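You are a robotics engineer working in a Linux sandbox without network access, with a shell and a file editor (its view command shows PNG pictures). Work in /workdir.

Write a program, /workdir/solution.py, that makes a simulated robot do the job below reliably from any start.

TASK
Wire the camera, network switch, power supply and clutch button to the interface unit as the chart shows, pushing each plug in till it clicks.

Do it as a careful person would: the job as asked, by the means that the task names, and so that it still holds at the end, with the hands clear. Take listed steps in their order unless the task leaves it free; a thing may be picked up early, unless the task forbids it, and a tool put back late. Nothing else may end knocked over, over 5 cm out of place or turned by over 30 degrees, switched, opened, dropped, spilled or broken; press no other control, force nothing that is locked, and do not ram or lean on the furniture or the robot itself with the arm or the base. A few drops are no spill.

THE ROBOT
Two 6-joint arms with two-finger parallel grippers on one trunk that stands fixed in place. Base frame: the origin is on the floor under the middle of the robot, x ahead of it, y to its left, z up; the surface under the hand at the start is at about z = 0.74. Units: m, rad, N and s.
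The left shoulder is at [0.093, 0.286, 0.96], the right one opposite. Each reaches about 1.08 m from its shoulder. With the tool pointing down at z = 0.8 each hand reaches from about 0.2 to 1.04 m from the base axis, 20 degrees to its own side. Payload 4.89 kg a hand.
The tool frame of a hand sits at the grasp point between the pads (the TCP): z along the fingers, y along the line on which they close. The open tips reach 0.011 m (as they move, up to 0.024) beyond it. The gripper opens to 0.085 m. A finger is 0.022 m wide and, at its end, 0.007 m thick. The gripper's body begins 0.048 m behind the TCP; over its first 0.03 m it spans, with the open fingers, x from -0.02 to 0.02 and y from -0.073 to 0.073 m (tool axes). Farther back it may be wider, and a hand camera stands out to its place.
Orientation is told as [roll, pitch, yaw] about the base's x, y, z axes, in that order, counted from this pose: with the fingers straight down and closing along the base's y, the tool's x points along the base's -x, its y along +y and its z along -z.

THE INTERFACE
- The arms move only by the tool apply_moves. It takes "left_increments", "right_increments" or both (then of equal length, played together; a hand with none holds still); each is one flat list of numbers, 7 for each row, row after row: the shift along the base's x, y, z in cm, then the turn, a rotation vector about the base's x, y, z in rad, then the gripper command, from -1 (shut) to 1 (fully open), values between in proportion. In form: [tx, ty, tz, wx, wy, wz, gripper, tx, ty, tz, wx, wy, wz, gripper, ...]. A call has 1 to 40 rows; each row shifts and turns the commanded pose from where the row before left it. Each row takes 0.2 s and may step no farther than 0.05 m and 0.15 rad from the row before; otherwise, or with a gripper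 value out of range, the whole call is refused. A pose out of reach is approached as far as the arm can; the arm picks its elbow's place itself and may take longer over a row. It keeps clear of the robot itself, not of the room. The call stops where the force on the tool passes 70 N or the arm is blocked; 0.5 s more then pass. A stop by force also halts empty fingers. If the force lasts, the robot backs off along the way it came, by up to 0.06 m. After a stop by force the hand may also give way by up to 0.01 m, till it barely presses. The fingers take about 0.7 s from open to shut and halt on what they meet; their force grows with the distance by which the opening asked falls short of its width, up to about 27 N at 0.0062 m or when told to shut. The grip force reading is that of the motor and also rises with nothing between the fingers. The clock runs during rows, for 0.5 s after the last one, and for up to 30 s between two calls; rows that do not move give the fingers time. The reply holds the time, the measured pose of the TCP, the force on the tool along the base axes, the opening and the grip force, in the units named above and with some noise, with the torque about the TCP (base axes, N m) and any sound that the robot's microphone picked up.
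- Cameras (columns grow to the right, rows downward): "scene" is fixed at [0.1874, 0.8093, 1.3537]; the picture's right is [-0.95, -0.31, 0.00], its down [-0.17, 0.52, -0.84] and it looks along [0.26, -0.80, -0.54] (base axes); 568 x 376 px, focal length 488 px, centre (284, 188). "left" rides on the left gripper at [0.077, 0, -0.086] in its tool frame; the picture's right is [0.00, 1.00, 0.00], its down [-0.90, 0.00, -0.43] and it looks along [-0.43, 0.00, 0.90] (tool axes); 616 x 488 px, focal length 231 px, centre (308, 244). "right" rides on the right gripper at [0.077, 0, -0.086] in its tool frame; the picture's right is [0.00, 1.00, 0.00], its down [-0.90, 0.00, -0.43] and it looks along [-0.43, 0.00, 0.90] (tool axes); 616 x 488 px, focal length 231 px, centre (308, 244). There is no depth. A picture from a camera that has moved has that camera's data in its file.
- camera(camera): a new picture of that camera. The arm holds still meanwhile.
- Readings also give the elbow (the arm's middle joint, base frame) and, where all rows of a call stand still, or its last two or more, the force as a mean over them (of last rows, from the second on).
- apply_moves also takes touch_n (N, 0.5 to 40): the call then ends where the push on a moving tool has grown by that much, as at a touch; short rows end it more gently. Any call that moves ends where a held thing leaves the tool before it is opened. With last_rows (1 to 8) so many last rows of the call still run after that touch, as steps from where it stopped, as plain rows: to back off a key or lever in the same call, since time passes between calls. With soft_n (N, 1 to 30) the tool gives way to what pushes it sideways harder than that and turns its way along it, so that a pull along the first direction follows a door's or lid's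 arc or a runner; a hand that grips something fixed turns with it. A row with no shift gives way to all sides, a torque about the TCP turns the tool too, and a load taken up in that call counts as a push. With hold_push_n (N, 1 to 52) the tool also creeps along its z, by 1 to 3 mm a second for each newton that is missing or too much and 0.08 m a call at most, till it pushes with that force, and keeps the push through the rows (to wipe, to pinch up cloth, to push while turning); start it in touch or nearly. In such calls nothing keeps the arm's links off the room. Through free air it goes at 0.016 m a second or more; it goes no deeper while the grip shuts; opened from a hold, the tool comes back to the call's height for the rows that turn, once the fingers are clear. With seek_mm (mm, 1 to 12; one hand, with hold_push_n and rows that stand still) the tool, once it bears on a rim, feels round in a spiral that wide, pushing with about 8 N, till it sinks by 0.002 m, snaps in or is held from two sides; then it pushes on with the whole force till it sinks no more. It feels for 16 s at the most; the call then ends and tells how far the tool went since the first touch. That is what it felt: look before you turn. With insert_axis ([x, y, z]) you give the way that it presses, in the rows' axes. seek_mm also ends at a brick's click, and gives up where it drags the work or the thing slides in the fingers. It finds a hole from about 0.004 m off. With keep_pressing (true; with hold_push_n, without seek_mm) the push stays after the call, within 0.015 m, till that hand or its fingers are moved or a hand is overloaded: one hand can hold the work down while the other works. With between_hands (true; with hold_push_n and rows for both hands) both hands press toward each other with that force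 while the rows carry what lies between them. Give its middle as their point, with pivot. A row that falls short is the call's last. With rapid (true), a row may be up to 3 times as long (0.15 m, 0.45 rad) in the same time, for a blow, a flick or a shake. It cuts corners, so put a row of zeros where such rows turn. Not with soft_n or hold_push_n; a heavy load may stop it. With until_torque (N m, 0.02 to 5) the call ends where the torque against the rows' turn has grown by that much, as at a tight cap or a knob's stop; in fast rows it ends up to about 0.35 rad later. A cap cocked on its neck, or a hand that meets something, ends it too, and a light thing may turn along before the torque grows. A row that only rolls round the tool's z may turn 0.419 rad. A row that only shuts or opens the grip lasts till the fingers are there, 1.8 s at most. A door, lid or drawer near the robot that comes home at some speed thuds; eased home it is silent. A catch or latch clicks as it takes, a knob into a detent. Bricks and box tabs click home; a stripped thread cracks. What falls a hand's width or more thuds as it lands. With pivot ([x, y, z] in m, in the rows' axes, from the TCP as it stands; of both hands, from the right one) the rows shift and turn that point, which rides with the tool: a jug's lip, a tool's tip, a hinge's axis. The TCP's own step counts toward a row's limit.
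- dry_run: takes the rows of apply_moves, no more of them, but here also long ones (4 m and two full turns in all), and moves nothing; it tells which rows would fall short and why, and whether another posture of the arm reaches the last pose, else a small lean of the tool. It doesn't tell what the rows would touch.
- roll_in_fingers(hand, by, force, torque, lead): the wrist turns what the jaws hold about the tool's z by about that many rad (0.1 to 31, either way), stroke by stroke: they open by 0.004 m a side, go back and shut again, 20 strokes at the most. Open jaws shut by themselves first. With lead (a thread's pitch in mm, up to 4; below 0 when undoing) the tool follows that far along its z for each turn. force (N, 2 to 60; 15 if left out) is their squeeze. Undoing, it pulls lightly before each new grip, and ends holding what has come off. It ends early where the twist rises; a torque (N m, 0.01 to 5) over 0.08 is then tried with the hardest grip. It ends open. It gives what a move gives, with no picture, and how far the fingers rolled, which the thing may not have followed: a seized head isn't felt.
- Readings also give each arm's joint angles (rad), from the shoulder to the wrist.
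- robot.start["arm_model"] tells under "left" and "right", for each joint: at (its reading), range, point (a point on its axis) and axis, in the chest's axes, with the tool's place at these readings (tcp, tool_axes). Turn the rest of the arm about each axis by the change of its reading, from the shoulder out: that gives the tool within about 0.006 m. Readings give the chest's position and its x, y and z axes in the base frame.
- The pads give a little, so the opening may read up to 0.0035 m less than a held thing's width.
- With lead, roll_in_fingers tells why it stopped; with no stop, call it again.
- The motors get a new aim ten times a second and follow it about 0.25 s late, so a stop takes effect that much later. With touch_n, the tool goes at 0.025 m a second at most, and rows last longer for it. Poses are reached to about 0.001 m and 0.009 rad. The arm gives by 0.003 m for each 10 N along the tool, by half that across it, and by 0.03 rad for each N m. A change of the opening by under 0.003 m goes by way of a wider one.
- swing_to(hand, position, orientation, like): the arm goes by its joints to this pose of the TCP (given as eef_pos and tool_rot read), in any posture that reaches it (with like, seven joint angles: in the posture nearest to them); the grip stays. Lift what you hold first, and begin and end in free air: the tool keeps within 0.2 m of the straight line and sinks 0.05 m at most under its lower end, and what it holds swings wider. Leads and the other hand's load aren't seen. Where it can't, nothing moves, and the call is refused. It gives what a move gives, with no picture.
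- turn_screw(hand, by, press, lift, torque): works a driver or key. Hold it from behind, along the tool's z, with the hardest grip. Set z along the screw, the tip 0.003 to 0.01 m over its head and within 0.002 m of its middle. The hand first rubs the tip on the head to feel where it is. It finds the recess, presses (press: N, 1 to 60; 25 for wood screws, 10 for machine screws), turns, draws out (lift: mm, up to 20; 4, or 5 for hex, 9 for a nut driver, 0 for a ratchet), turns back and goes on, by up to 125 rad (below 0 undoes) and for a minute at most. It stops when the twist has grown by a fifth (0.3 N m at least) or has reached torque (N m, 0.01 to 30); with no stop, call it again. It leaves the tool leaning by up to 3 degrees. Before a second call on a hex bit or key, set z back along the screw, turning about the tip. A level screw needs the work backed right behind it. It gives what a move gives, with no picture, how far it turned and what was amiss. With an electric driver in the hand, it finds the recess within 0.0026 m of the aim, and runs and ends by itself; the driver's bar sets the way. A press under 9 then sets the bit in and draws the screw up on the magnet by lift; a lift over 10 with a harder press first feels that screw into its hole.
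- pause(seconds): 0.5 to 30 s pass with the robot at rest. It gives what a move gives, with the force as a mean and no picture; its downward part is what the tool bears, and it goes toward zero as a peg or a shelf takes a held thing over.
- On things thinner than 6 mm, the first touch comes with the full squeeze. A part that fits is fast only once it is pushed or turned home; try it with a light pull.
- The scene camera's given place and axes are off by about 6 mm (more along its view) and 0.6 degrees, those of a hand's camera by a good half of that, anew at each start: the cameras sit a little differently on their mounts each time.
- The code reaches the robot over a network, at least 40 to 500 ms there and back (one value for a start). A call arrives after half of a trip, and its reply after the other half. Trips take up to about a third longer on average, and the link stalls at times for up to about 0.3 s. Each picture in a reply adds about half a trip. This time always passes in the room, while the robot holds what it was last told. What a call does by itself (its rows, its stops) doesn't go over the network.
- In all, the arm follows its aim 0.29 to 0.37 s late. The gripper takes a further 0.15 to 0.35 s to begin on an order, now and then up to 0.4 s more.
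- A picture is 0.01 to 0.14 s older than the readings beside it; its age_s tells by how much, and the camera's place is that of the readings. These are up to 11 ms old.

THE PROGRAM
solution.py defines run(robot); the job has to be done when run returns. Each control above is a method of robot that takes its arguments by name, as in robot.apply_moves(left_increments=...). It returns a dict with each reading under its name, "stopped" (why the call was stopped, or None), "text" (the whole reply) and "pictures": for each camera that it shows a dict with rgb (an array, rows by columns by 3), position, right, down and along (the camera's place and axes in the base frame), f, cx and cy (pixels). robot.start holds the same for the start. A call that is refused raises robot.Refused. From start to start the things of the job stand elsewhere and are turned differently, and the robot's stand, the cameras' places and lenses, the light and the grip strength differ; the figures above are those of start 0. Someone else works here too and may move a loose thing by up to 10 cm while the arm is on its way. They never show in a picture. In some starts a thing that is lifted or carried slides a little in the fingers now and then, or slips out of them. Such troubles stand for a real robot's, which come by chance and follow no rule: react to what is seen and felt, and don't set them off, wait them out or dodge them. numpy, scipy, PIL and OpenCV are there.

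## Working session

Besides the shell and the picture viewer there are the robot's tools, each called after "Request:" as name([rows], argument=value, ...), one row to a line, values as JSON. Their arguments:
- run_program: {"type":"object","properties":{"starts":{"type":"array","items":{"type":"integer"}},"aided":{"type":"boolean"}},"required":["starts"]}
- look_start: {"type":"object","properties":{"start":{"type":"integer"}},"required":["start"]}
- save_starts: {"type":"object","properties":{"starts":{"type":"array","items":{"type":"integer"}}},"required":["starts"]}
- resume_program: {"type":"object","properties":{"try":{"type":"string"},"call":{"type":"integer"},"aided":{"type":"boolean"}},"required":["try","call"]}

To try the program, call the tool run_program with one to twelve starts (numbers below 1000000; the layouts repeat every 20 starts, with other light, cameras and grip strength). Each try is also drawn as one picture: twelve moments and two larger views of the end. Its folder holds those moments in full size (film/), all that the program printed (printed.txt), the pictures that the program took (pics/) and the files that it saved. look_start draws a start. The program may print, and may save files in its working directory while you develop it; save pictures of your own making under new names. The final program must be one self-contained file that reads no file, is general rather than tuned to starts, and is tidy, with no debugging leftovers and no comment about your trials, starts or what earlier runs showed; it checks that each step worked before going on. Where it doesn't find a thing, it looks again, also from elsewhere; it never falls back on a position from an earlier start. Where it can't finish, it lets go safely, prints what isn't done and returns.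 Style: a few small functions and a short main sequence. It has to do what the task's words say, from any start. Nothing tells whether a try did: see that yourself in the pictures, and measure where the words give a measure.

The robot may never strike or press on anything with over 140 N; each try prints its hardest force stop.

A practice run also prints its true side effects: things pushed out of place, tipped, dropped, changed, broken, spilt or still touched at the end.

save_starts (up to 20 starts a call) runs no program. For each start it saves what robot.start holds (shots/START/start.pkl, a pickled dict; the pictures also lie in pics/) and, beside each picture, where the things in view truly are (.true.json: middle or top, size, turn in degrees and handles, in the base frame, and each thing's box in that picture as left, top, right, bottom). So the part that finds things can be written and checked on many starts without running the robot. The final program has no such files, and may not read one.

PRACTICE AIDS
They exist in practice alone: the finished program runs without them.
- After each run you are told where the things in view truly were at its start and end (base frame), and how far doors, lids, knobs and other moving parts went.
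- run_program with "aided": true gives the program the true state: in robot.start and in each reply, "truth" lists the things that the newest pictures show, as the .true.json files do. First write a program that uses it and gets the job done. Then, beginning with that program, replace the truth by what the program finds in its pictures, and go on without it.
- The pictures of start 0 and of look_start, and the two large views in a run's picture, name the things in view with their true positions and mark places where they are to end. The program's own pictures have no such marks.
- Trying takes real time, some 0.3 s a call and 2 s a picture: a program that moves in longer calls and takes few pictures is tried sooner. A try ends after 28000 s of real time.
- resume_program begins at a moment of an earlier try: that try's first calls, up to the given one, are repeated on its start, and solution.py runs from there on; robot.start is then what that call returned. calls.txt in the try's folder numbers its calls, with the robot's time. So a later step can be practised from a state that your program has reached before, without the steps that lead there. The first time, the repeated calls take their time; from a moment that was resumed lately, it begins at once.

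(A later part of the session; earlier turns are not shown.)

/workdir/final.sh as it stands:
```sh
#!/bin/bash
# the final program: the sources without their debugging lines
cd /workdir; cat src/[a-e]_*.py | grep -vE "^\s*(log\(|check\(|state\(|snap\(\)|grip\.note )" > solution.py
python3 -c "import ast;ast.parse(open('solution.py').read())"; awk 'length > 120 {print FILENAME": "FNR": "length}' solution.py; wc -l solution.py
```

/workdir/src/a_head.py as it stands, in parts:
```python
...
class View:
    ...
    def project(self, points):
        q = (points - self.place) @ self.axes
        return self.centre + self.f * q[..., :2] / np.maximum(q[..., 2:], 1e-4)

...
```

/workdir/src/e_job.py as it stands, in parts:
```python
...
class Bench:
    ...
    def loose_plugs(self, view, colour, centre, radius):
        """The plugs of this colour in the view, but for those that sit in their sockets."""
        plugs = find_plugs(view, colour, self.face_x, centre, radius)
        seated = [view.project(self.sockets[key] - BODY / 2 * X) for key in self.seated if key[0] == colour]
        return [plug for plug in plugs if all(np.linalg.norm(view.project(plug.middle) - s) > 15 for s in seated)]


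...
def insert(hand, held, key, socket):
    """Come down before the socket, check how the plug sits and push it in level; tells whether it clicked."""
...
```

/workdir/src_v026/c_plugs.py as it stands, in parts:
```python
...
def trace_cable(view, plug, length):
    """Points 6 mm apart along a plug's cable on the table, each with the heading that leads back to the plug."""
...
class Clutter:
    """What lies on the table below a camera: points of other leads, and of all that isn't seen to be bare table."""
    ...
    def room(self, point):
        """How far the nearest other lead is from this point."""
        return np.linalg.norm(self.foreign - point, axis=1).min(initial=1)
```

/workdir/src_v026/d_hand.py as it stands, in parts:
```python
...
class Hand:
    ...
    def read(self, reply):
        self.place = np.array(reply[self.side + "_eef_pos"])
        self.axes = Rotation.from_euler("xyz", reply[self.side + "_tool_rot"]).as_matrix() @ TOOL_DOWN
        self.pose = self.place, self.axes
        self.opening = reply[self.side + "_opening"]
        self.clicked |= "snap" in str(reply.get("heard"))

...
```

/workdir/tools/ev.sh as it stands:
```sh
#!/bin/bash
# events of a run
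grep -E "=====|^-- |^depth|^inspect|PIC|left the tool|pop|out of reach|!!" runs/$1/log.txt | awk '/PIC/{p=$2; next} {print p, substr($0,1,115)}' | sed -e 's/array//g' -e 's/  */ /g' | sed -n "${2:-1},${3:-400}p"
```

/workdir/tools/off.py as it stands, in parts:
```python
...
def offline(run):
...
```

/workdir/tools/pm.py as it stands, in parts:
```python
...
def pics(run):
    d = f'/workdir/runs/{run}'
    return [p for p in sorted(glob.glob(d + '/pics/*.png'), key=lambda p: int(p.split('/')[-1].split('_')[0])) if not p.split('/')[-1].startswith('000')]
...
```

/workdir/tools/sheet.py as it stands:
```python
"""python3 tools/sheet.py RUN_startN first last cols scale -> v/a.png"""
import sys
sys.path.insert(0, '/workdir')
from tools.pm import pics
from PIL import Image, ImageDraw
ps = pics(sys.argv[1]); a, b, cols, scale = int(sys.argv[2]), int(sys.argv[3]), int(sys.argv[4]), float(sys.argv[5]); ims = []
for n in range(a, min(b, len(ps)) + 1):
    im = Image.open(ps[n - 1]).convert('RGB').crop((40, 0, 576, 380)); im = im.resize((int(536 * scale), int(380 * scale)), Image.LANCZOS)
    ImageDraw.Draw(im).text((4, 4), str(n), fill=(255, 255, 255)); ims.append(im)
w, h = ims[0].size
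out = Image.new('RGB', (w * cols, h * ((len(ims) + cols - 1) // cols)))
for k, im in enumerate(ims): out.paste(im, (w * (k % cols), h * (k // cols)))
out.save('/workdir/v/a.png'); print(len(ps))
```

Request:
run_program(starts=[62,67,71,78,72,76,77,69], aided=true)

```text
start 62: the program ran to its end; ended at 904 s after 443 calls; force stops 0; side effects: none; picture: runs/027_start62/film.png
truly, at the start (base frame, m): blue lead middle [0.484, -0.334, 0.743]; blue plug middle [0.427, -0.18, 0.747], turned 28.0 degrees; blue plug middle [0.384, -0.206, 0.747], turned 30.0 degrees; yellow lead middle [0.473, -0.317, 0.745]; yellow plug middle [0.572, -0.225, 0.747], turned -33.0 degrees; yellow plug middle [0.531, -0.195, 0.747], turned -37.0 degrees; red lead middle [0.425, 0.108, 0.743]; red plug middle [0.423, -0.025, 0.747], turned 169.0 degrees; red plug middle [0.374, -0.015, 0.747], turned 169.0 degrees; green lead middle [0.568, 0.072, 0.743]; green plug middle [0.55, -0.096, 0.747], turned 146.0 degrees; green plug middle [0.509, -0.068, 0.747], turned 146.0 degrees; thumb nut middle [0.58, -0.68, 0.747], turned -90.0 degrees; gear cover middle [0.68, -0.69, 0.76], turned -90.0 degrees; thumb nut middle [0.58, -0.74, 0.747], turned -90.0 degrees; wiring chart middle [0.878, -0.285, 0.873], turned -95.0 degrees
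truly, at the end (base frame, m): blue lead middle [0.458, 0.073, 0.755]; blue plug middle [0.599, -0.074, 0.78], turned -90.0 degrees; blue plug middle [0.599, 0.225, 0.78], turned -89.0 degrees; yellow lead middle [0.473, 0.049, 0.758]; yellow plug middle [0.601, -0.022, 0.78], turned -90.0 degrees; yellow plug middle [0.601, 0.1, 0.78], turned -90.0 degrees; red lead middle [0.472, -0.232, 0.758]; red plug middle [0.6, -0.178, 0.78], turned -91.0 degrees; red plug middle [0.599, -0.3, 0.78], turned -89.0 degrees; green lead middle [0.459, -0.291, 0.757]; green plug middle [0.602, -0.126, 0.78], turned -90.0 degrees; green plug middle [0.602, -0.425, 0.78], turned -90.0 degrees; new pinion middle [0.45, -0.75, 0.751], turned -90.0 degrees; thumb nut middle [0.58, -0.68, 0.747], turned -90.0 degrees; thumb nut middle [0.58, -0.74, 0.747], turned -90.0 degrees; toothed slide middle [0.425, -0.851, 0.76], turned -90.0 degrees

start 67: the program ran to its end; ended at 971 s after 454 calls; force stops 0; side effects: none; picture: runs/027_start67/film.png
truly, at the start (base frame, m): blue lead middle [0.381, -0.268, 0.743]; blue plug middle [0.352, -0.107, 0.747], turned 19.0 degrees; blue plug middle [0.305, -0.124, 0.747], turned 19.0 degrees; yellow lead middle [0.331, -0.153, 0.747]; yellow plug middle [0.414, -0.049, 0.747], turned -28.0 degrees; yellow plug middle [0.369, -0.025, 0.747], turned -28.0 degrees; red lead middle [0.261, 0.273, 0.743]; red plug middle [0.314, 0.15, 0.747], turned -167.0 degrees; red plug middle [0.265, 0.139, 0.747], turned -167.0 degrees; green lead middle [0.458, 0.314, 0.743]; green plug middle [0.489, 0.152, 0.747], turned -178.0 degrees; green plug middle [0.439, 0.15, 0.747], turned -178.0 degrees; wiring chart middle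 [0.764, 0.028, 0.873], turned -88.0 degrees
truly, at the end (base frame, m): blue lead middle [0.357, 0.22, 0.754]; blue plug middle [0.499, 0.076, 0.779], turned -91.0 degrees; blue plug middle [0.498, 0.374, 0.781], turned -87.0 degrees; yellow lead middle [0.372, 0.192, 0.763]; yellow plug middle [0.501, 0.128, 0.78], turned -90.0 degrees; yellow plug middle [0.501, 0.25, 0.78], turned -89.0 degrees; red lead middle [0.372, -0.09, 0.765]; red plug middle [0.5, -0.15, 0.781], turned 89.0 degrees; red plug middle [0.5, -0.028, 0.78], turned 90.0 degrees; green lead middle [0.358, -0.121, 0.756]; green plug middle [0.502, 0.024, 0.78], turned -90.0 degrees; green plug middle [0.502, -0.275, 0.78], turned -90.0 degrees; thumb nut middle [0.48, -0.59, 0.747], turned -90.0 degrees; new pinion middle [0.35, -0.6, 0.751], turned -90.0 degrees; thumb nut middle [0.48, -0.53, 0.747], turned -90.0 degrees; toothed slide middle [0.325, -0.701, 0.76], turned -90.0 degrees

start 71: the program ran to its end; ended at 1183 s after 469 calls; force stops 0; side effects: none; picture: runs/027_start71/film.png
truly, at the start (base frame, m): blue lead middle [0.527, -0.259, 0.744]; blue plug middle [0.482, -0.101, 0.747], turned 17.0 degrees; blue plug middle [0.44, -0.123, 0.747], turned 26.0 degrees; yellow lead middle [0.544, -0.219, 0.743]; yellow plug middle [0.611, -0.104, 0.747], turned -13.0 degrees; yellow plug middle [0.565, -0.083, 0.747], turned -19.0 degrees; red lead middle [0.424, 0.147, 0.743]; red plug middle [0.483, 0.027, 0.747], turned -165.0 degrees; red plug middle [0.435, 0.014, 0.747], turned -165.0 degrees; green lead middle [0.563, 0.166, 0.743]; green plug middle [0.609, 0.007, 0.747], turned -173.0 degrees; green plug middle [0.559, 0.001, 0.747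], turned -173.0 degrees; light switch rocker middle [1.085, 0.25, 1.123], turned to 7.0 degrees (shut -7.0, open 7.0)
truly, at the end (base frame, m): blue lead middle [0.37, 0.076, 0.676]; blue plug middle [0.346, 0.044, 0.52], turned -92.0 degrees; blue plug middle [0.348, 0.107, 0.528], turned -88.0 degrees; yellow lead middle [0.522, 0.123, 0.766]; yellow plug middle [0.651, 0.078, 0.78], turned -90.0 degrees; yellow plug middle [0.651, 0.2, 0.78], turned -89.0 degrees; red lead middle [0.522, -0.136, 0.759]; red plug middle [0.65, -0.078, 0.78], turned -90.0 degrees; red plug middle [0.65, -0.2, 0.78], turned -90.0 degrees; green lead middle [0.507, -0.17, 0.757]; green plug middle [0.652, -0.026, 0.78], turned -90.0 degrees; green plug middle [0.652, -0.325, 0.78], turned -90.0 degrees; new pinion middle [0.5, -0.65, 0.751], turned -90.0 degrees; toothed slide middle [0.475, -0.751, 0.76], turned -90.0 degrees; thumb nut middle [0.63, -0.58, 0.747], turned -90.0 degrees; thumb nut middle [0.63, -0.64, 0.747], turned -90.0 degrees
truly, parts that move: light switch rocker turns from -7 (shut) to 7 (open) degrees: 7 at the start, 7 to 7 on the way, 7 at the end
Not done: the blue lead is not plugged into the interface unit.
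Not done: the blue lead is not plugged into the camera.

start 78: the program ran to its end; ended at 1016 s after 451 calls; force stops 0; side effects: none; picture: runs/027_start78/film.png
truly, at the start (base frame, m): blue lead middle [0.395, -0.224, 0.743]; blue plug middle [0.379, -0.062, 0.747], turned 14.0 degrees; blue plug middle [0.331, -0.074, 0.747], turned 15.0 degrees; yellow lead middle [0.43, -0.325, 0.744]; yellow plug middle [0.515, -0.216, 0.747], turned -27.0 degrees; yellow plug middle [0.459, -0.194, 0.747], turned -27.0 degrees; red lead middle [0.393, 0.184, 0.743]; red plug middle [0.376, 0.052, 0.747], turned 164.0 degrees; red plug middle [0.328, 0.066, 0.747], turned 161.0 degrees; green lead middle [0.466, 0.167, 0.743]; green plug middle [0.47, 0.002, 0.747], turned 178.0 degrees; green plug middle [0.42, 0.007, 0.747], turned 174.0 degrees; thumb nut middle [0.53, -0.58, 0.747], turned -90.0 degrees; wiring chart middle [0.825, -0.062, 0.873], turned -96.0 degrees; gear cover middle [0.63, -0.59, 0.76], turned -90.0 degrees
truly, at the end (base frame, m): blue lead middle [0.407, 0.173, 0.754]; blue plug middle [0.549, 0.026, 0.78], turned -90.0 degrees; blue plug middle [0.549, 0.325, 0.78], turned -90.0 degrees; yellow lead middle [0.426, 0.151, 0.76]; yellow plug middle [0.551, 0.078, 0.78], turned -90.0 degrees; yellow plug middle [0.552, 0.2, 0.78], turned -90.0 degrees; red lead middle [0.422, -0.146, 0.763]; red plug middle [0.55, -0.2, 0.78], turned 90.0 degrees; red plug middle [0.55, -0.078, 0.78], turned 89.0 degrees; green lead middle [0.408, -0.173, 0.755]; green plug middle [0.552, -0.026, 0.78], turned -90.0 degrees; green plug middle [0.552, -0.325, 0.78], turned -91.0 degrees; new pinion middle [0.4, -0.65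, 0.751], turned -90.0 degrees; thumb nut middle [0.53, -0.58, 0.747], turned -90.0 degrees; thumb nut middle [0.53, -0.64, 0.747], turned -90.0 degrees; toothed slide middle [0.375, -0.751, 0.76], turned -90.0 degrees

start 72: the program ran to its end; ended at 840 s after 406 calls; force stops 0; side effects: none; picture: runs/027_start72/film.png
truly, at the start (base frame, m): blue lead middle [0.435, -0.139, 0.743]; blue plug middle [0.382, 0.016, 0.747], turned 28.0 degrees; blue plug middle [0.338, -0.008, 0.747], turned 28.0 degrees; yellow lead middle [0.529, -0.2, 0.75]; yellow plug middle [0.506, -0.064, 0.747], turned 31.0 degrees; yellow plug middle [0.463, -0.09, 0.747], turned 31.0 degrees; red lead middle [0.414, 0.329, 0.743]; red plug middle [0.463, 0.205, 0.747], turned -169.0 degrees; red plug middle [0.414, 0.196, 0.747], turned -169.0 degrees; green lead middle [0.484, 0.212, 0.743]; green plug middle [0.512, 0.045, 0.747], turned 168.0 degrees; green plug middle [0.463, 0.055, 0.747], turned 168.0 degrees; wiring chart middle [0.82, -0.091, 0.873], turned -89.0 degrees; gear cover middle [0.63, -0.54, 0.76], turned -90.0 degrees
truly, at the end (base frame, m): blue lead middle [0.408, 0.226, 0.754]; blue plug middle [0.55, 0.076, 0.78], turned -90.0 degrees; blue plug middle [0.55, 0.375, 0.78], turned -90.0 degrees; yellow lead middle [0.422, 0.193, 0.761]; yellow plug middle [0.551, 0.128, 0.78], turned -90.0 degrees; yellow plug middle [0.551, 0.25, 0.78], turned -89.0 degrees; red lead middle [0.423, -0.083, 0.758]; red plug middle [0.55, -0.028, 0.78], turned -90.0 degrees; red plug middle [0.55, -0.15, 0.78], turned -90.0 degrees; green lead middle [0.407, -0.132, 0.757]; green plug middle [0.552, 0.024, 0.78], turned -90.0 degrees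; green plug middle [0.552, -0.275, 0.78], turned -90.0 degrees; new pinion middle [0.4, -0.6, 0.751], turned -90.0 degrees; toothed slide middle [0.375, -0.701, 0.76], turned -90.0 degrees; thumb nut middle [0.53, -0.59, 0.747], turned -90.0 degrees; thumb nut middle [0.53, -0.53, 0.747], turned -90.0 degrees

start 76: the program ran to its end; ended at 1084 s after 474 calls; force stops 0; side effects: none; picture: runs/027_start76/film.png
truly, at the start (base frame, m): blue lead middle [0.276, -0.297, 0.743]; blue plug middle [0.298, -0.135, 0.747], turned 1.0 degrees; blue plug middle [0.248, -0.136, 0.747], turned 1.0 degrees; yellow lead middle [0.417, -0.242, 0.743]; yellow plug middle [0.407, -0.106, 0.747], turned 19.0 degrees; yellow plug middle [0.36, -0.122, 0.747], turned 19.0 degrees; red lead middle [0.239, 0.113, 0.743]; red plug middle [0.255, -0.02, 0.747], turned 176.0 degrees; red plug middle [0.205, -0.016, 0.747], turned 176.0 degrees; green lead middle [0.381, 0.181, 0.743]; green plug middle [0.397, 0.012, 0.747], turned 161.0 degrees; green plug middle [0.349, 0.028, 0.747], turned 161.0 degrees; wiring chart middle [0.741, -0.102, 0.873], turned -86.0 degrees
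truly, at the end (base frame, m): blue lead middle [0.31, 0.126, 0.757]; blue plug middle [0.45, 0.275, 0.78], turned 90.0 degrees; blue plug middle [0.449, -0.024, 0.779], turned 90.0 degrees; yellow lead middle [0.322, 0.089, 0.759]; yellow plug middle [0.451, 0.028, 0.78], turned -90.0 degrees; yellow plug middle [0.451, 0.15, 0.78], turned -90.0 degrees; red lead middle [0.322, -0.181, 0.762]; red plug middle [0.45, -0.128, 0.78], turned -90.0 degrees; red plug middle [0.45, -0.25, 0.78], turned -90.0 degrees; green lead middle [0.311, -0.24, 0.753]; green plug middle [0.452, -0.076, 0.78], turned -90.0 degrees; green plug middle [0.452, -0.375, 0.78], turned -90.0 degrees; thumb nut middle [0.43, -0.63, 0.747], turned -90.0 degrees; gear cover middle [0.53, -0.64, 0.76], turned -90.0 degrees; thumb nut middle [0.43, -0.69, 0.747], turned -90.0 degrees; new pinion middle [0.3, -0.7, 0.751], turned -90.0 degrees

start 77: the program ran to its end; ended at 976 s after 421 calls; force stops 0; side effects: none; picture: runs/027_start77/film.png
truly, at the start (base frame, m): blue lead middle [0.44, -0.143, 0.743]; blue plug middle [0.431, 0.02, 0.747], turned 13.0 degrees; blue plug middle [0.382, 0.01, 0.747], turned 14.0 degrees; yellow lead middle [0.518, -0.18, 0.743]; yellow plug middle [0.544, -0.043, 0.747], turned -3.0 degrees; yellow plug middle [0.498, -0.052, 0.747], turned 1.0 degrees; red lead middle [0.354, 0.209, 0.742]; red plug middle [0.413, 0.089, 0.747], turned -164.0 degrees; red plug middle [0.365, 0.076, 0.747], turned -164.0 degrees; green lead middle [0.509, 0.231, 0.743]; green plug middle [0.561, 0.074, 0.747], turned -170.0 degrees; green plug middle [0.511, 0.065, 0.747], turned -170.0 degrees
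truly, at the end (base frame, m): blue lead middle [0.457, 0.225, 0.755]; blue plug middle [0.599, 0.076, 0.78], turned -90.0 degrees; blue plug middle [0.599, 0.375, 0.78], turned -89.0 degrees; yellow lead middle [0.472, 0.192, 0.758]; yellow plug middle [0.602, 0.128, 0.78], turned -90.0 degrees; yellow plug middle [0.601, 0.25, 0.78], turned -90.0 degrees; red lead middle [0.472, -0.08, 0.759]; red plug middle [0.6, -0.028, 0.78], turned -90.0 degrees; red plug middle [0.599, -0.149, 0.781], turned -92.0 degrees; green lead middle [0.457, -0.114, 0.756]; green plug middle [0.602, 0.024, 0.78], turned -90.0 degrees; green plug middle [0.602, -0.275, 0.78], turned -90.0 degrees; new pinion middle [0.45, -0.6, 0.751], turned -90.0 degrees; toothed slide middle [0.425, -0.701, 0.76], turned -90.0 degrees; thumb nut middle [0.58, -0.59, 0.747], turned -90.0 degrees; thumb nut middle [0.58, -0.53, 0.747], turned -90.0 degrees

start 69: the program ran to its end; ended at 884 s after 394 calls; force stops 0; side effects: none; picture: runs/027_start69/film.png
truly, at the start (base frame, m): blue lead middle [0.372, -0.302, 0.743]; blue plug middle [0.376, -0.139, 0.747], turned 8.0 degrees; blue plug middle [0.326, -0.146, 0.747], turned 8.0 degrees; yellow lead middle [0.469, -0.38, 0.743]; yellow plug middle [0.516, -0.253, 0.747], turned -10.0 degrees; yellow plug middle [0.467, -0.244, 0.747], turned -10.0 degrees; red lead middle [0.367, 0.155, 0.743]; red plug middle [0.388, 0.023, 0.747], turned 178.0 degrees; red plug middle [0.338, 0.024, 0.747], turned 178.0 degrees; green lead middle [0.491, 0.181, 0.743]; green plug middle [0.524, 0.014, 0.747], turned 166.0 degrees; green plug middle [0.475, 0.026, 0.747], turned 166.0 degrees; wiring chart middle [0.853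, -0.114, 0.873], turned -95.0 degrees
truly, at the end (base frame, m): blue lead middle [0.407, 0.072, 0.755]; blue plug middle [0.549, -0.073, 0.78], turned -92.0 degrees; blue plug middle [0.549, 0.225, 0.781], turned -89.0 degrees; yellow lead middle [0.423, 0.045, 0.758]; yellow plug middle [0.551, -0.022, 0.78], turned -90.0 degrees; yellow plug middle [0.551, 0.1, 0.78], turned -90.0 degrees; red lead middle [0.422, -0.234, 0.758]; red plug middle [0.549, -0.178, 0.781], turned -90.0 degrees; red plug middle [0.55, -0.3, 0.78], turned -90.0 degrees; green lead middle [0.407, -0.284, 0.757]; green plug middle [0.552, -0.126, 0.78], turned -90.0 degrees; green plug middle [0.552, -0.425, 0.78], turned -91.0 degrees; thumb nut middle [0.53, -0.68, 0.747], turned -90.0 degrees; new pinion middle [0.4, -0.75, 0.751], turned -90.0 degrees; thumb nut middle [0.53, -0.74, 0.747], turned -90.0 degrees; gear cover middle [0.63, -0.69, 0.76], turned -90.0 degrees
```

```bash
cd /workdir; ./final.sh; python3 tools/brief.py 027; tools/ev.sh 027_start71 1 40; python3 tools/sheet.py 027_start71 20 55 6 0.6
```

```text
1056 solution.py
62 |Y: Bu21 L Bu26 d Pu29 ok Bd33 d Pd36 ok |B: Bu40 L Bu45 d Pu48 ok Pd52 ok |R: L Bu60 d Pu63 ok Pd67 ok |G: L Pu75 ok Bd79 d Pd82 ok
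67 |Y: Bu21 L Pu26 ok Bd30 d Pd33 ok |B: Bu37 L Bu42 d Pu45 ok Bd49 d Bd52 d Pd55 ok |R: L Bu63 d Pu66 ok Pd70 ok |G: L Pu78 ok Bd82 d Pd85 ok
69 |Y: Bu21 L Pu26 ok Bd30 d Pd33 ok |B: Bu37 L Bu42 d Pu45 ok Pd49 ok |R: L Bu57 d Pu60 ok Pd64 ok |G: L Pu72 ok Bd76 d Pd79 ok
71 |Y: Bu21 L Pu26 ok Bd30 d Pd33 ok |B: lost39 lost43 lost47 |R: L Bu53 d Pu56 ok Pd60 ok |G: L Pu68 ok Bd72 d Pd75 ok |B: lost84 lost88 lost92 lost99 lost103 lost107 lost114 lost118 lost122
72 |Y: Bu21 L Pu26 ok Bd30 d Pd33 ok |B: Bu37 L Bu42 d Pu45 ok Pd49 ok |R: L0 L Bu59 d Pu62 ok Pd66 ok |G: L Pu74 ok Bd78 d Pd81 ok
76 OOR#21 |Y: Bu21 L Pu26 Bu29 L Pu34 ok Bd38 d Pd41 ok |B: Bu45 L Bu50 d Pu53 ok Pd57 ok |R: L Bu65 d Pu68 ok Pd72 ok |G: L Bu80 d Pu83 ok Bd87 d Pd90 ok
77 |Y: Bu21 L Pu26 ok Bd30 d Pd33 ok |B: Bu37 L Bu42 d Pu45 ok Bd49 d Pd52 ok |R: L Bu60 d Pu63 ok Pd67 ok |G: L Pu75 ok Bd79 d Pd82 x tok
78 |Y: Bu21 L Bu26 d Pu29 ok Bd33 d Pd36 ok |B: Bu40 L Bu45 STOP#196 d! Pd47 ok Pu51 ok |R: L Bu59 d Pu62 ok Pd66 ok |G: L Bu74 d Pu77 ok Bd81 d Pd84 ok
PIC20 ===== found yellow 2 of 2
PIC21 ===== ('yellow', 'unit') BLOCKED
PIC23 -- traced 23 33.25 [ 0.5717 -0.208 0.743 ]
PIC23 -- drag right [ 0.6036 -0.1353 0.743 ] [1.3504 0.35 0. ] 4 0 (0.03, ([ 0.5151, -0.0398, 0.747 ]), np.fl
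PIC23 -- moved True
PIC25 ===== found yellow 2 of 2
PIC26 ===== ('yellow', 'unit') ('right', ([1.6292, 0.1 , 0. ]))
PIC28 depth [ 0.0133 -0.0006 0.0007] snap
PIC29 ===== found yellow 1 of 1
PIC30 ===== ('yellow', 'device') BLOCKED
PIC30 -- drag right [ 0.5346 -0.0422 0.747 ] [1.0418 0. 0. ] 4 0 (-0.012, ([0.5051, 0.1102, 0.747 ]), np.flo
PIC30 -- moved True
PIC32 ===== found yellow 1 of 1
PIC33 ===== ('yellow', 'device') ('left', ([1.6205, 0.1 , 0. ]))
PIC35 depth [ 0.014 0. -0.0003] snap
PIC39 ===== found blue 0 of 2
PIC43 ===== found blue 0 of 2
PIC47 ===== found blue 0 of 2
PIC48 ===== found red 2 of 2
PIC50 -- traced 55 33.75 [0.4299 0.1926 0.743 ]
PIC50 -- drag left [0.411 0.2424 0.743 ] [-0.2558 0. 0. ] 1 4 0.0015000000000000013
PIC50 -- moved True
PIC52 ===== found red 2 of 2
PIC53 ===== ('red', 'unit') BLOCKED
PIC53 -- drag left [ 0.5393 -0.0293 0.747 ] [-1.5681 0. 0. ] 4 0 (-0.012, ([ 0.5451, -0.0798, 0.747 ]), n
PIC53 -- moved True
PIC55 ===== found red 2 of 2
PIC56 ===== ('red', 'unit') ('right', ([-1.5519, 0.1 , 0. ]))
PIC58 depth [ 0.01 -0.0002 0.0001] snap
PIC59 ===== found red 1 of 1
PIC60 ===== ('red', 'device') ('right', ([-1.2883, 0.1 , 0. ]))
PIC62 depth [ 0.0101 -0.0006 -0.0011] snap
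PIC63 ===== found green 2 of 2
PIC65 -- traced 65 43.5 [0.5704 0.2393 0.743 ]
PIC65 -- drag left [0.5589 0.2922 0.743 ] [-0.5896 0. 0. ] 1 4 0.0030000000000000027
PIC65 -- moved True
PIC67 ===== found green 2 of 2
PIC68 ===== ('green', 'unit') ('left', ([-1.5753, 0.1 , 0. ]))
PIC70 depth [ 0.0165 -0.0004 0.0003] snap
PIC71 ===== found green 1 of 1
125
```

View /workdir/v/a.png

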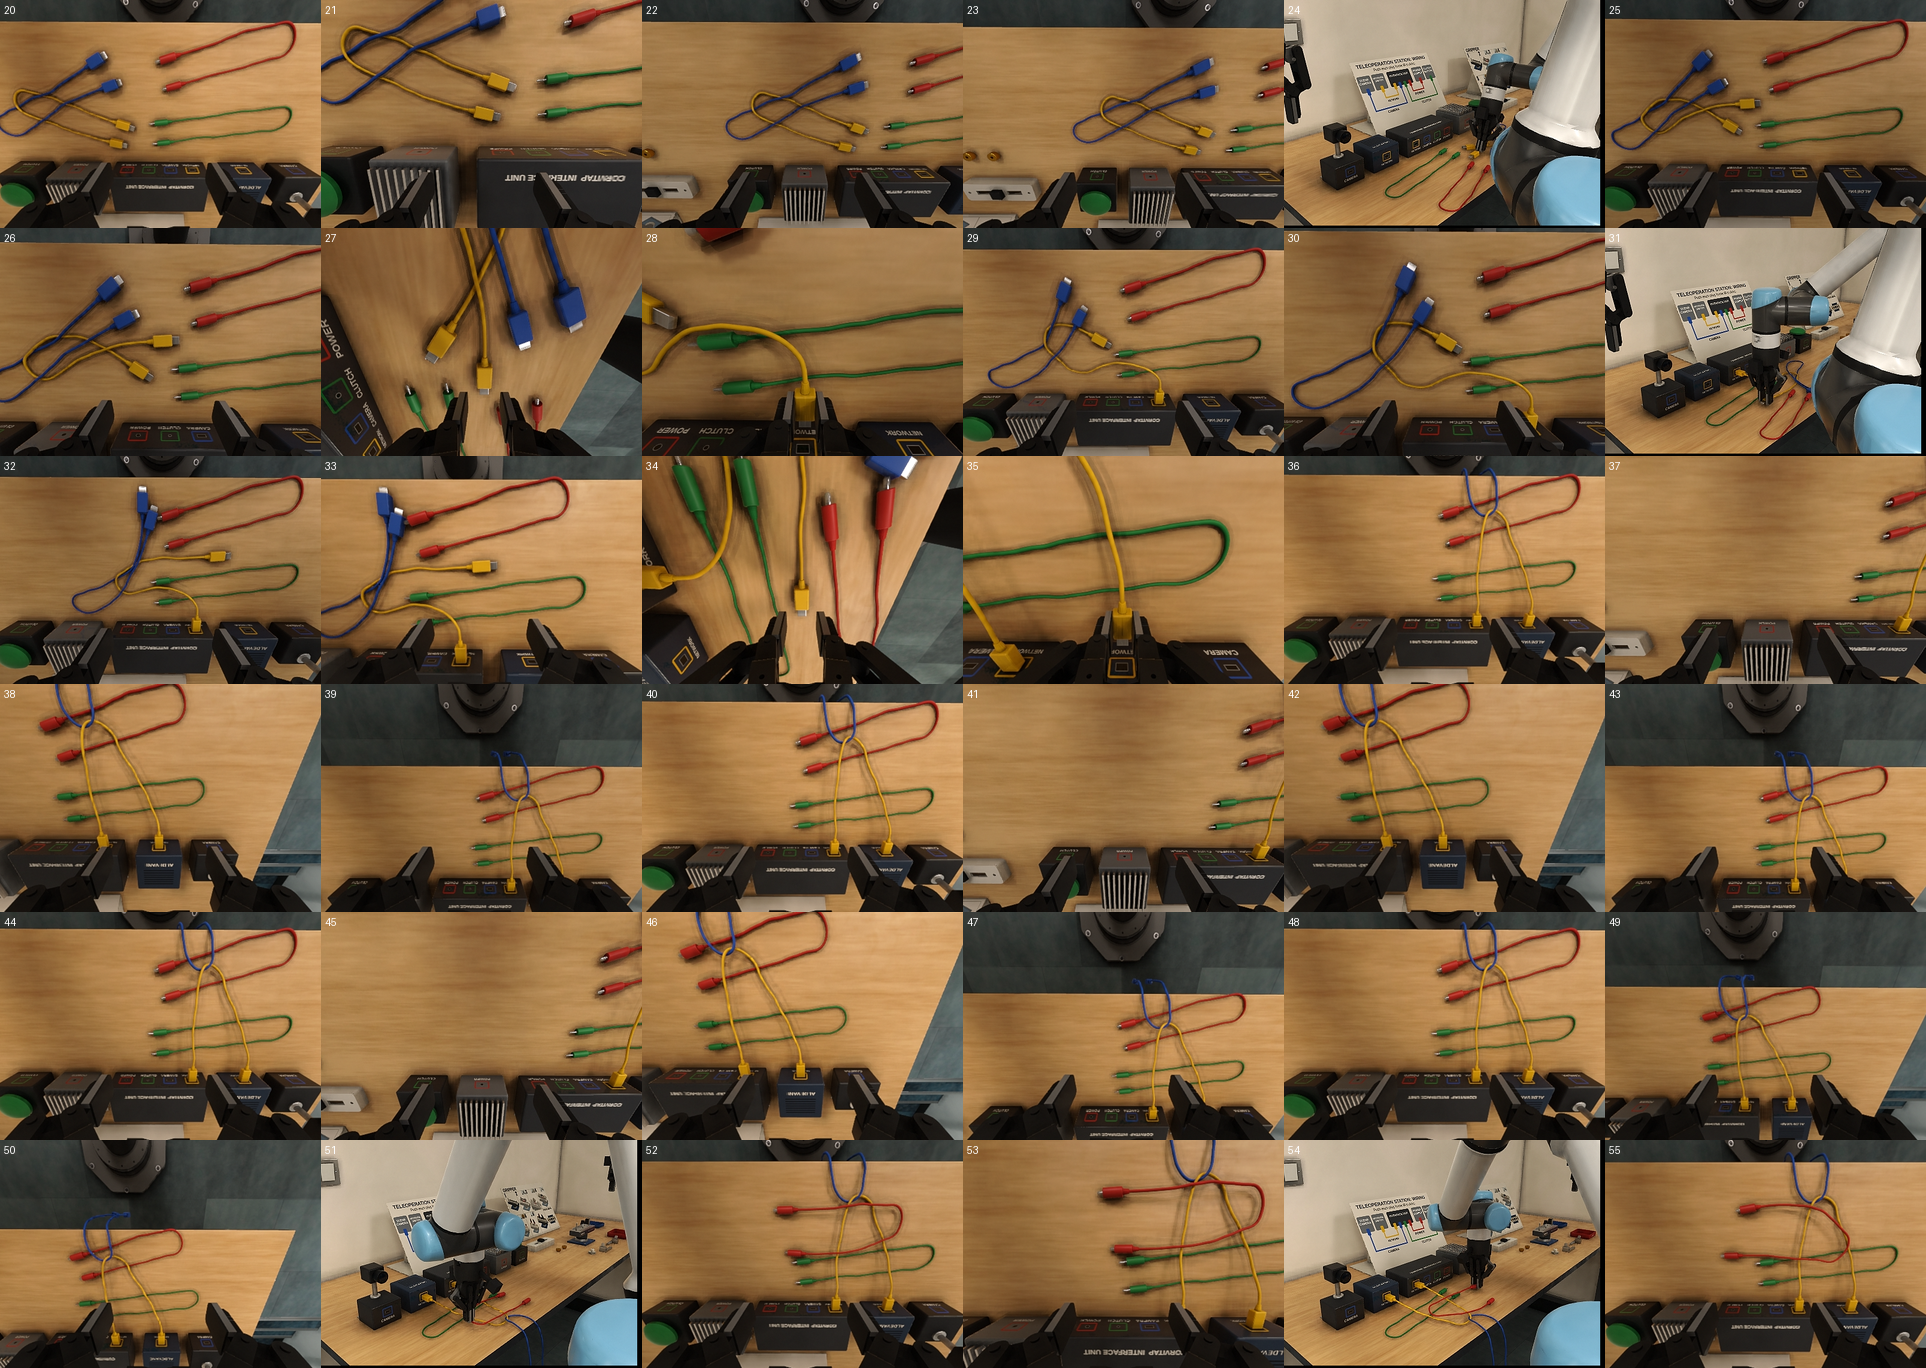

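```bash
cd /workdir && python3 - <<'EOF'
import sys; sys.path.insert(0,'/workdir')
from tools.pm import pics
from PIL import Image, ImageDraw
ims=[]
for run,n in (('027_start71',21),('026_start111',21),('025_start51',21),('027_start62',21),('027_start67',21),('027_start78',21)):
    im=Image.open(pics(run)[n-1]).convert('RGB').crop((0,0,400,260)).resize((960,624),Image.LANCZOS); ImageDraw.Draw(im).text((4,4),run); ims.append(im)
out=Image.new('RGB',(1920,624*3))
for k,im in enumerate(ims): out.paste(im,(960*(k%2),624*(k//2)))
out.save('v/a.png')
EOF
ls runs | grep -E "start(11|31|51|71|111)$"
```

```text
017_start11
018_start11
021_start31
024_start11
025_start51
026_start111
027_start71
```

View /workdir/v/a.png

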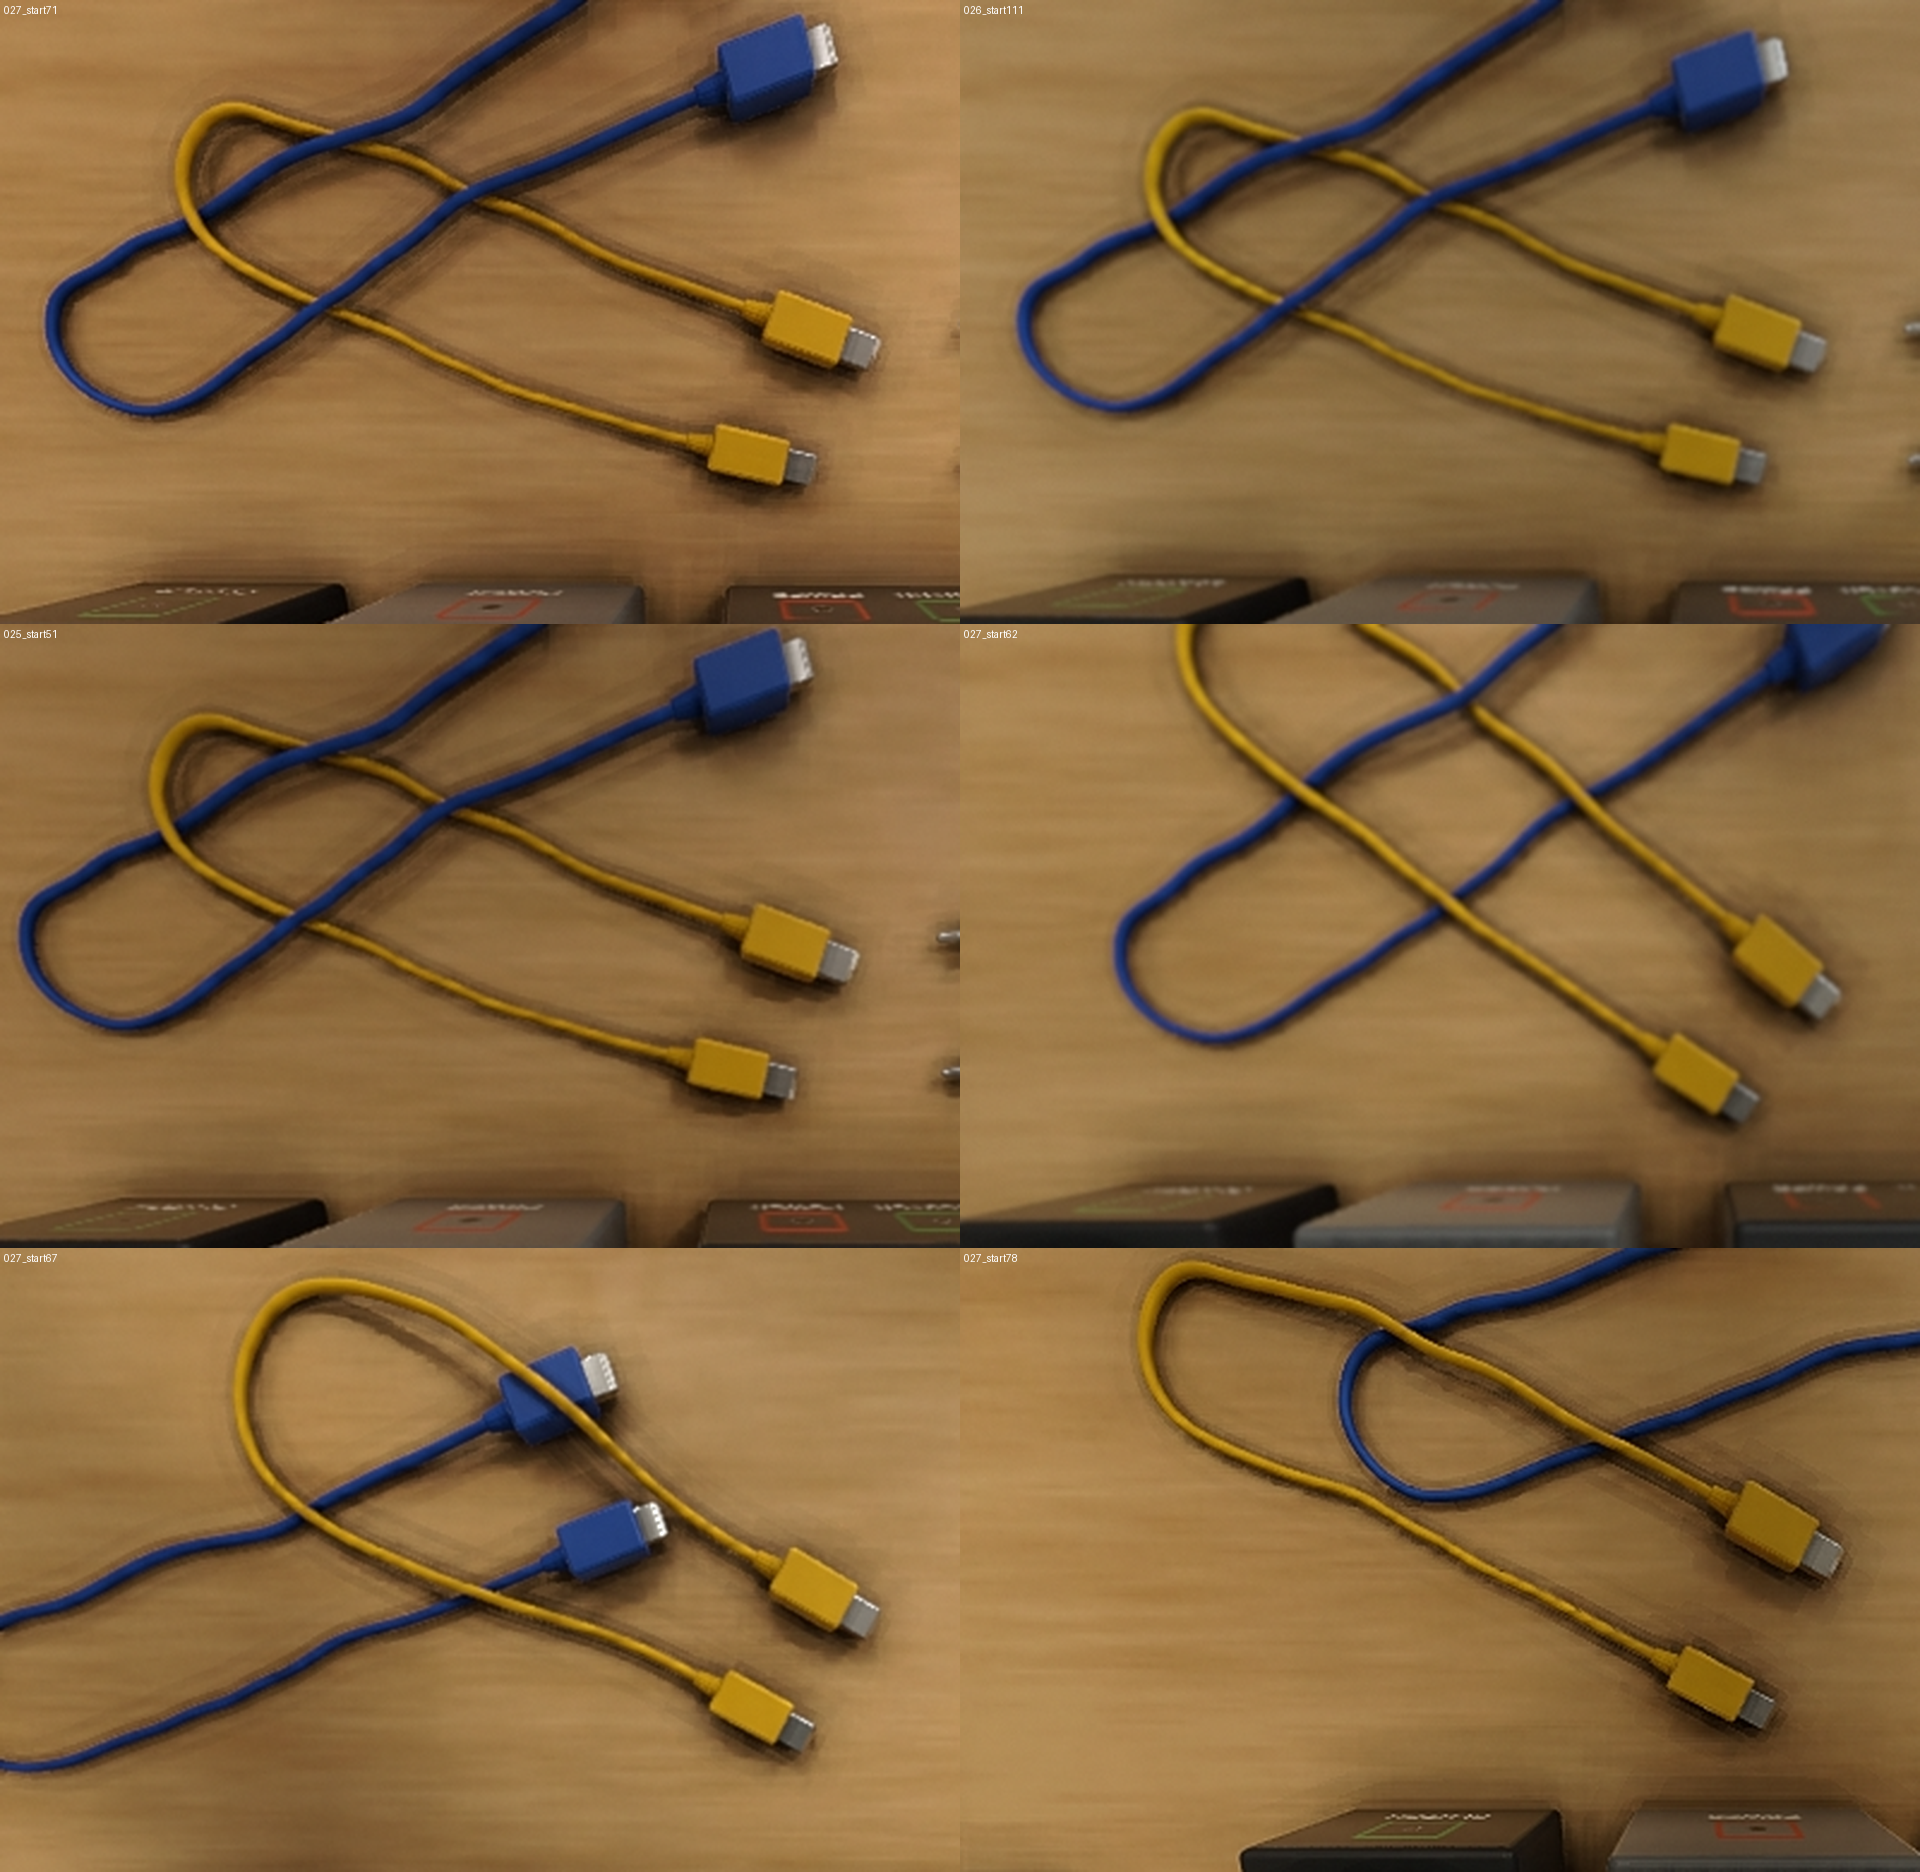

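```bash
cd /workdir && cat > /tmp/t3.py <<'EOF'
exec(open('/workdir/tools/off.py').read())
ims=[]
for run, ov, n in (('027_start71',20,22),('027_start71',20,23),('027_start71',20,20),('026_start111',20,20),('025_start51',20,20),('027_start62',20,23)):
    bench, V = offline(run)
    o, view = V(ov), V(n)
    im = cv2.resize(view.rgb.astype(np.uint8), None, fx=3, fy=3, interpolation=cv2.INTER_CUBIC)
    px = lambda p: tuple(int(v) for v in (view.project(p)+.5) * 3)
    clutter = Clutter(view, 'yellow'); cs=[]
    for j, plug in enumerate(bench.loose_plugs(o, 'yellow', o.place, 0.4)[:2]):
        cable = trace_cable(view, plug, 0.33)
        print(run, n, len(cable), [round(clutter.room(p),3) for p,_ in cable[24:44:2]])
        for p, yaw in cable: cv2.circle(im, px(p), 2, ((255,0,255),(0,255,255))[j], -1); cs.append(px(p))
    c = np.mean(cs,0).astype(int); x0=max(c[0]-320,0); y0=max(c[1]-220,0)
    ims.append(im[y0:y0+440, x0:x0+640])
cv2.imwrite('v/a.png', np.vstack([np.hstack(ims[:3]), np.hstack(ims[3:])])[..., ::-1])
EOF
python3 /tmp/t3.py
```

```text
027_start71 22 16 []
027_start71 22 23 []
027_start71 23 16 []
027_start71 23 23 []
027_start71 20 16 []
027_start71 20 23 []
026_start111 20 48 [np.float64(0.002), np.float64(0.006), np.float64(0.011), np.float64(0.017), np.float64(0.02), np.float64(0.019), np.float64(0.014), np.float64(0.008), np.float64(0.008), np.float64(0.016)]
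026_start111 20 23 []
025_start51 20 16 []
025_start51 20 23 []
027_start62 23 55 [np.float64(0.026), np.float64(0.034), np.float64(0.042), np.float64(0.051), np.float64(0.06), np.float64(0.062), np.float64(0.06), np.float64(0.053), np.float64(0.042), np.float64(0.03)]
027_start62 23 53 [np.float64(0.009), np.float64(0.009), np.float64(0.019), np.float64(0.031), np.float64(0.043), np.float64(0.053), np.float64(0.06), np.float64(0.062), np.float64(0.059), np.float64(0.051)]
```

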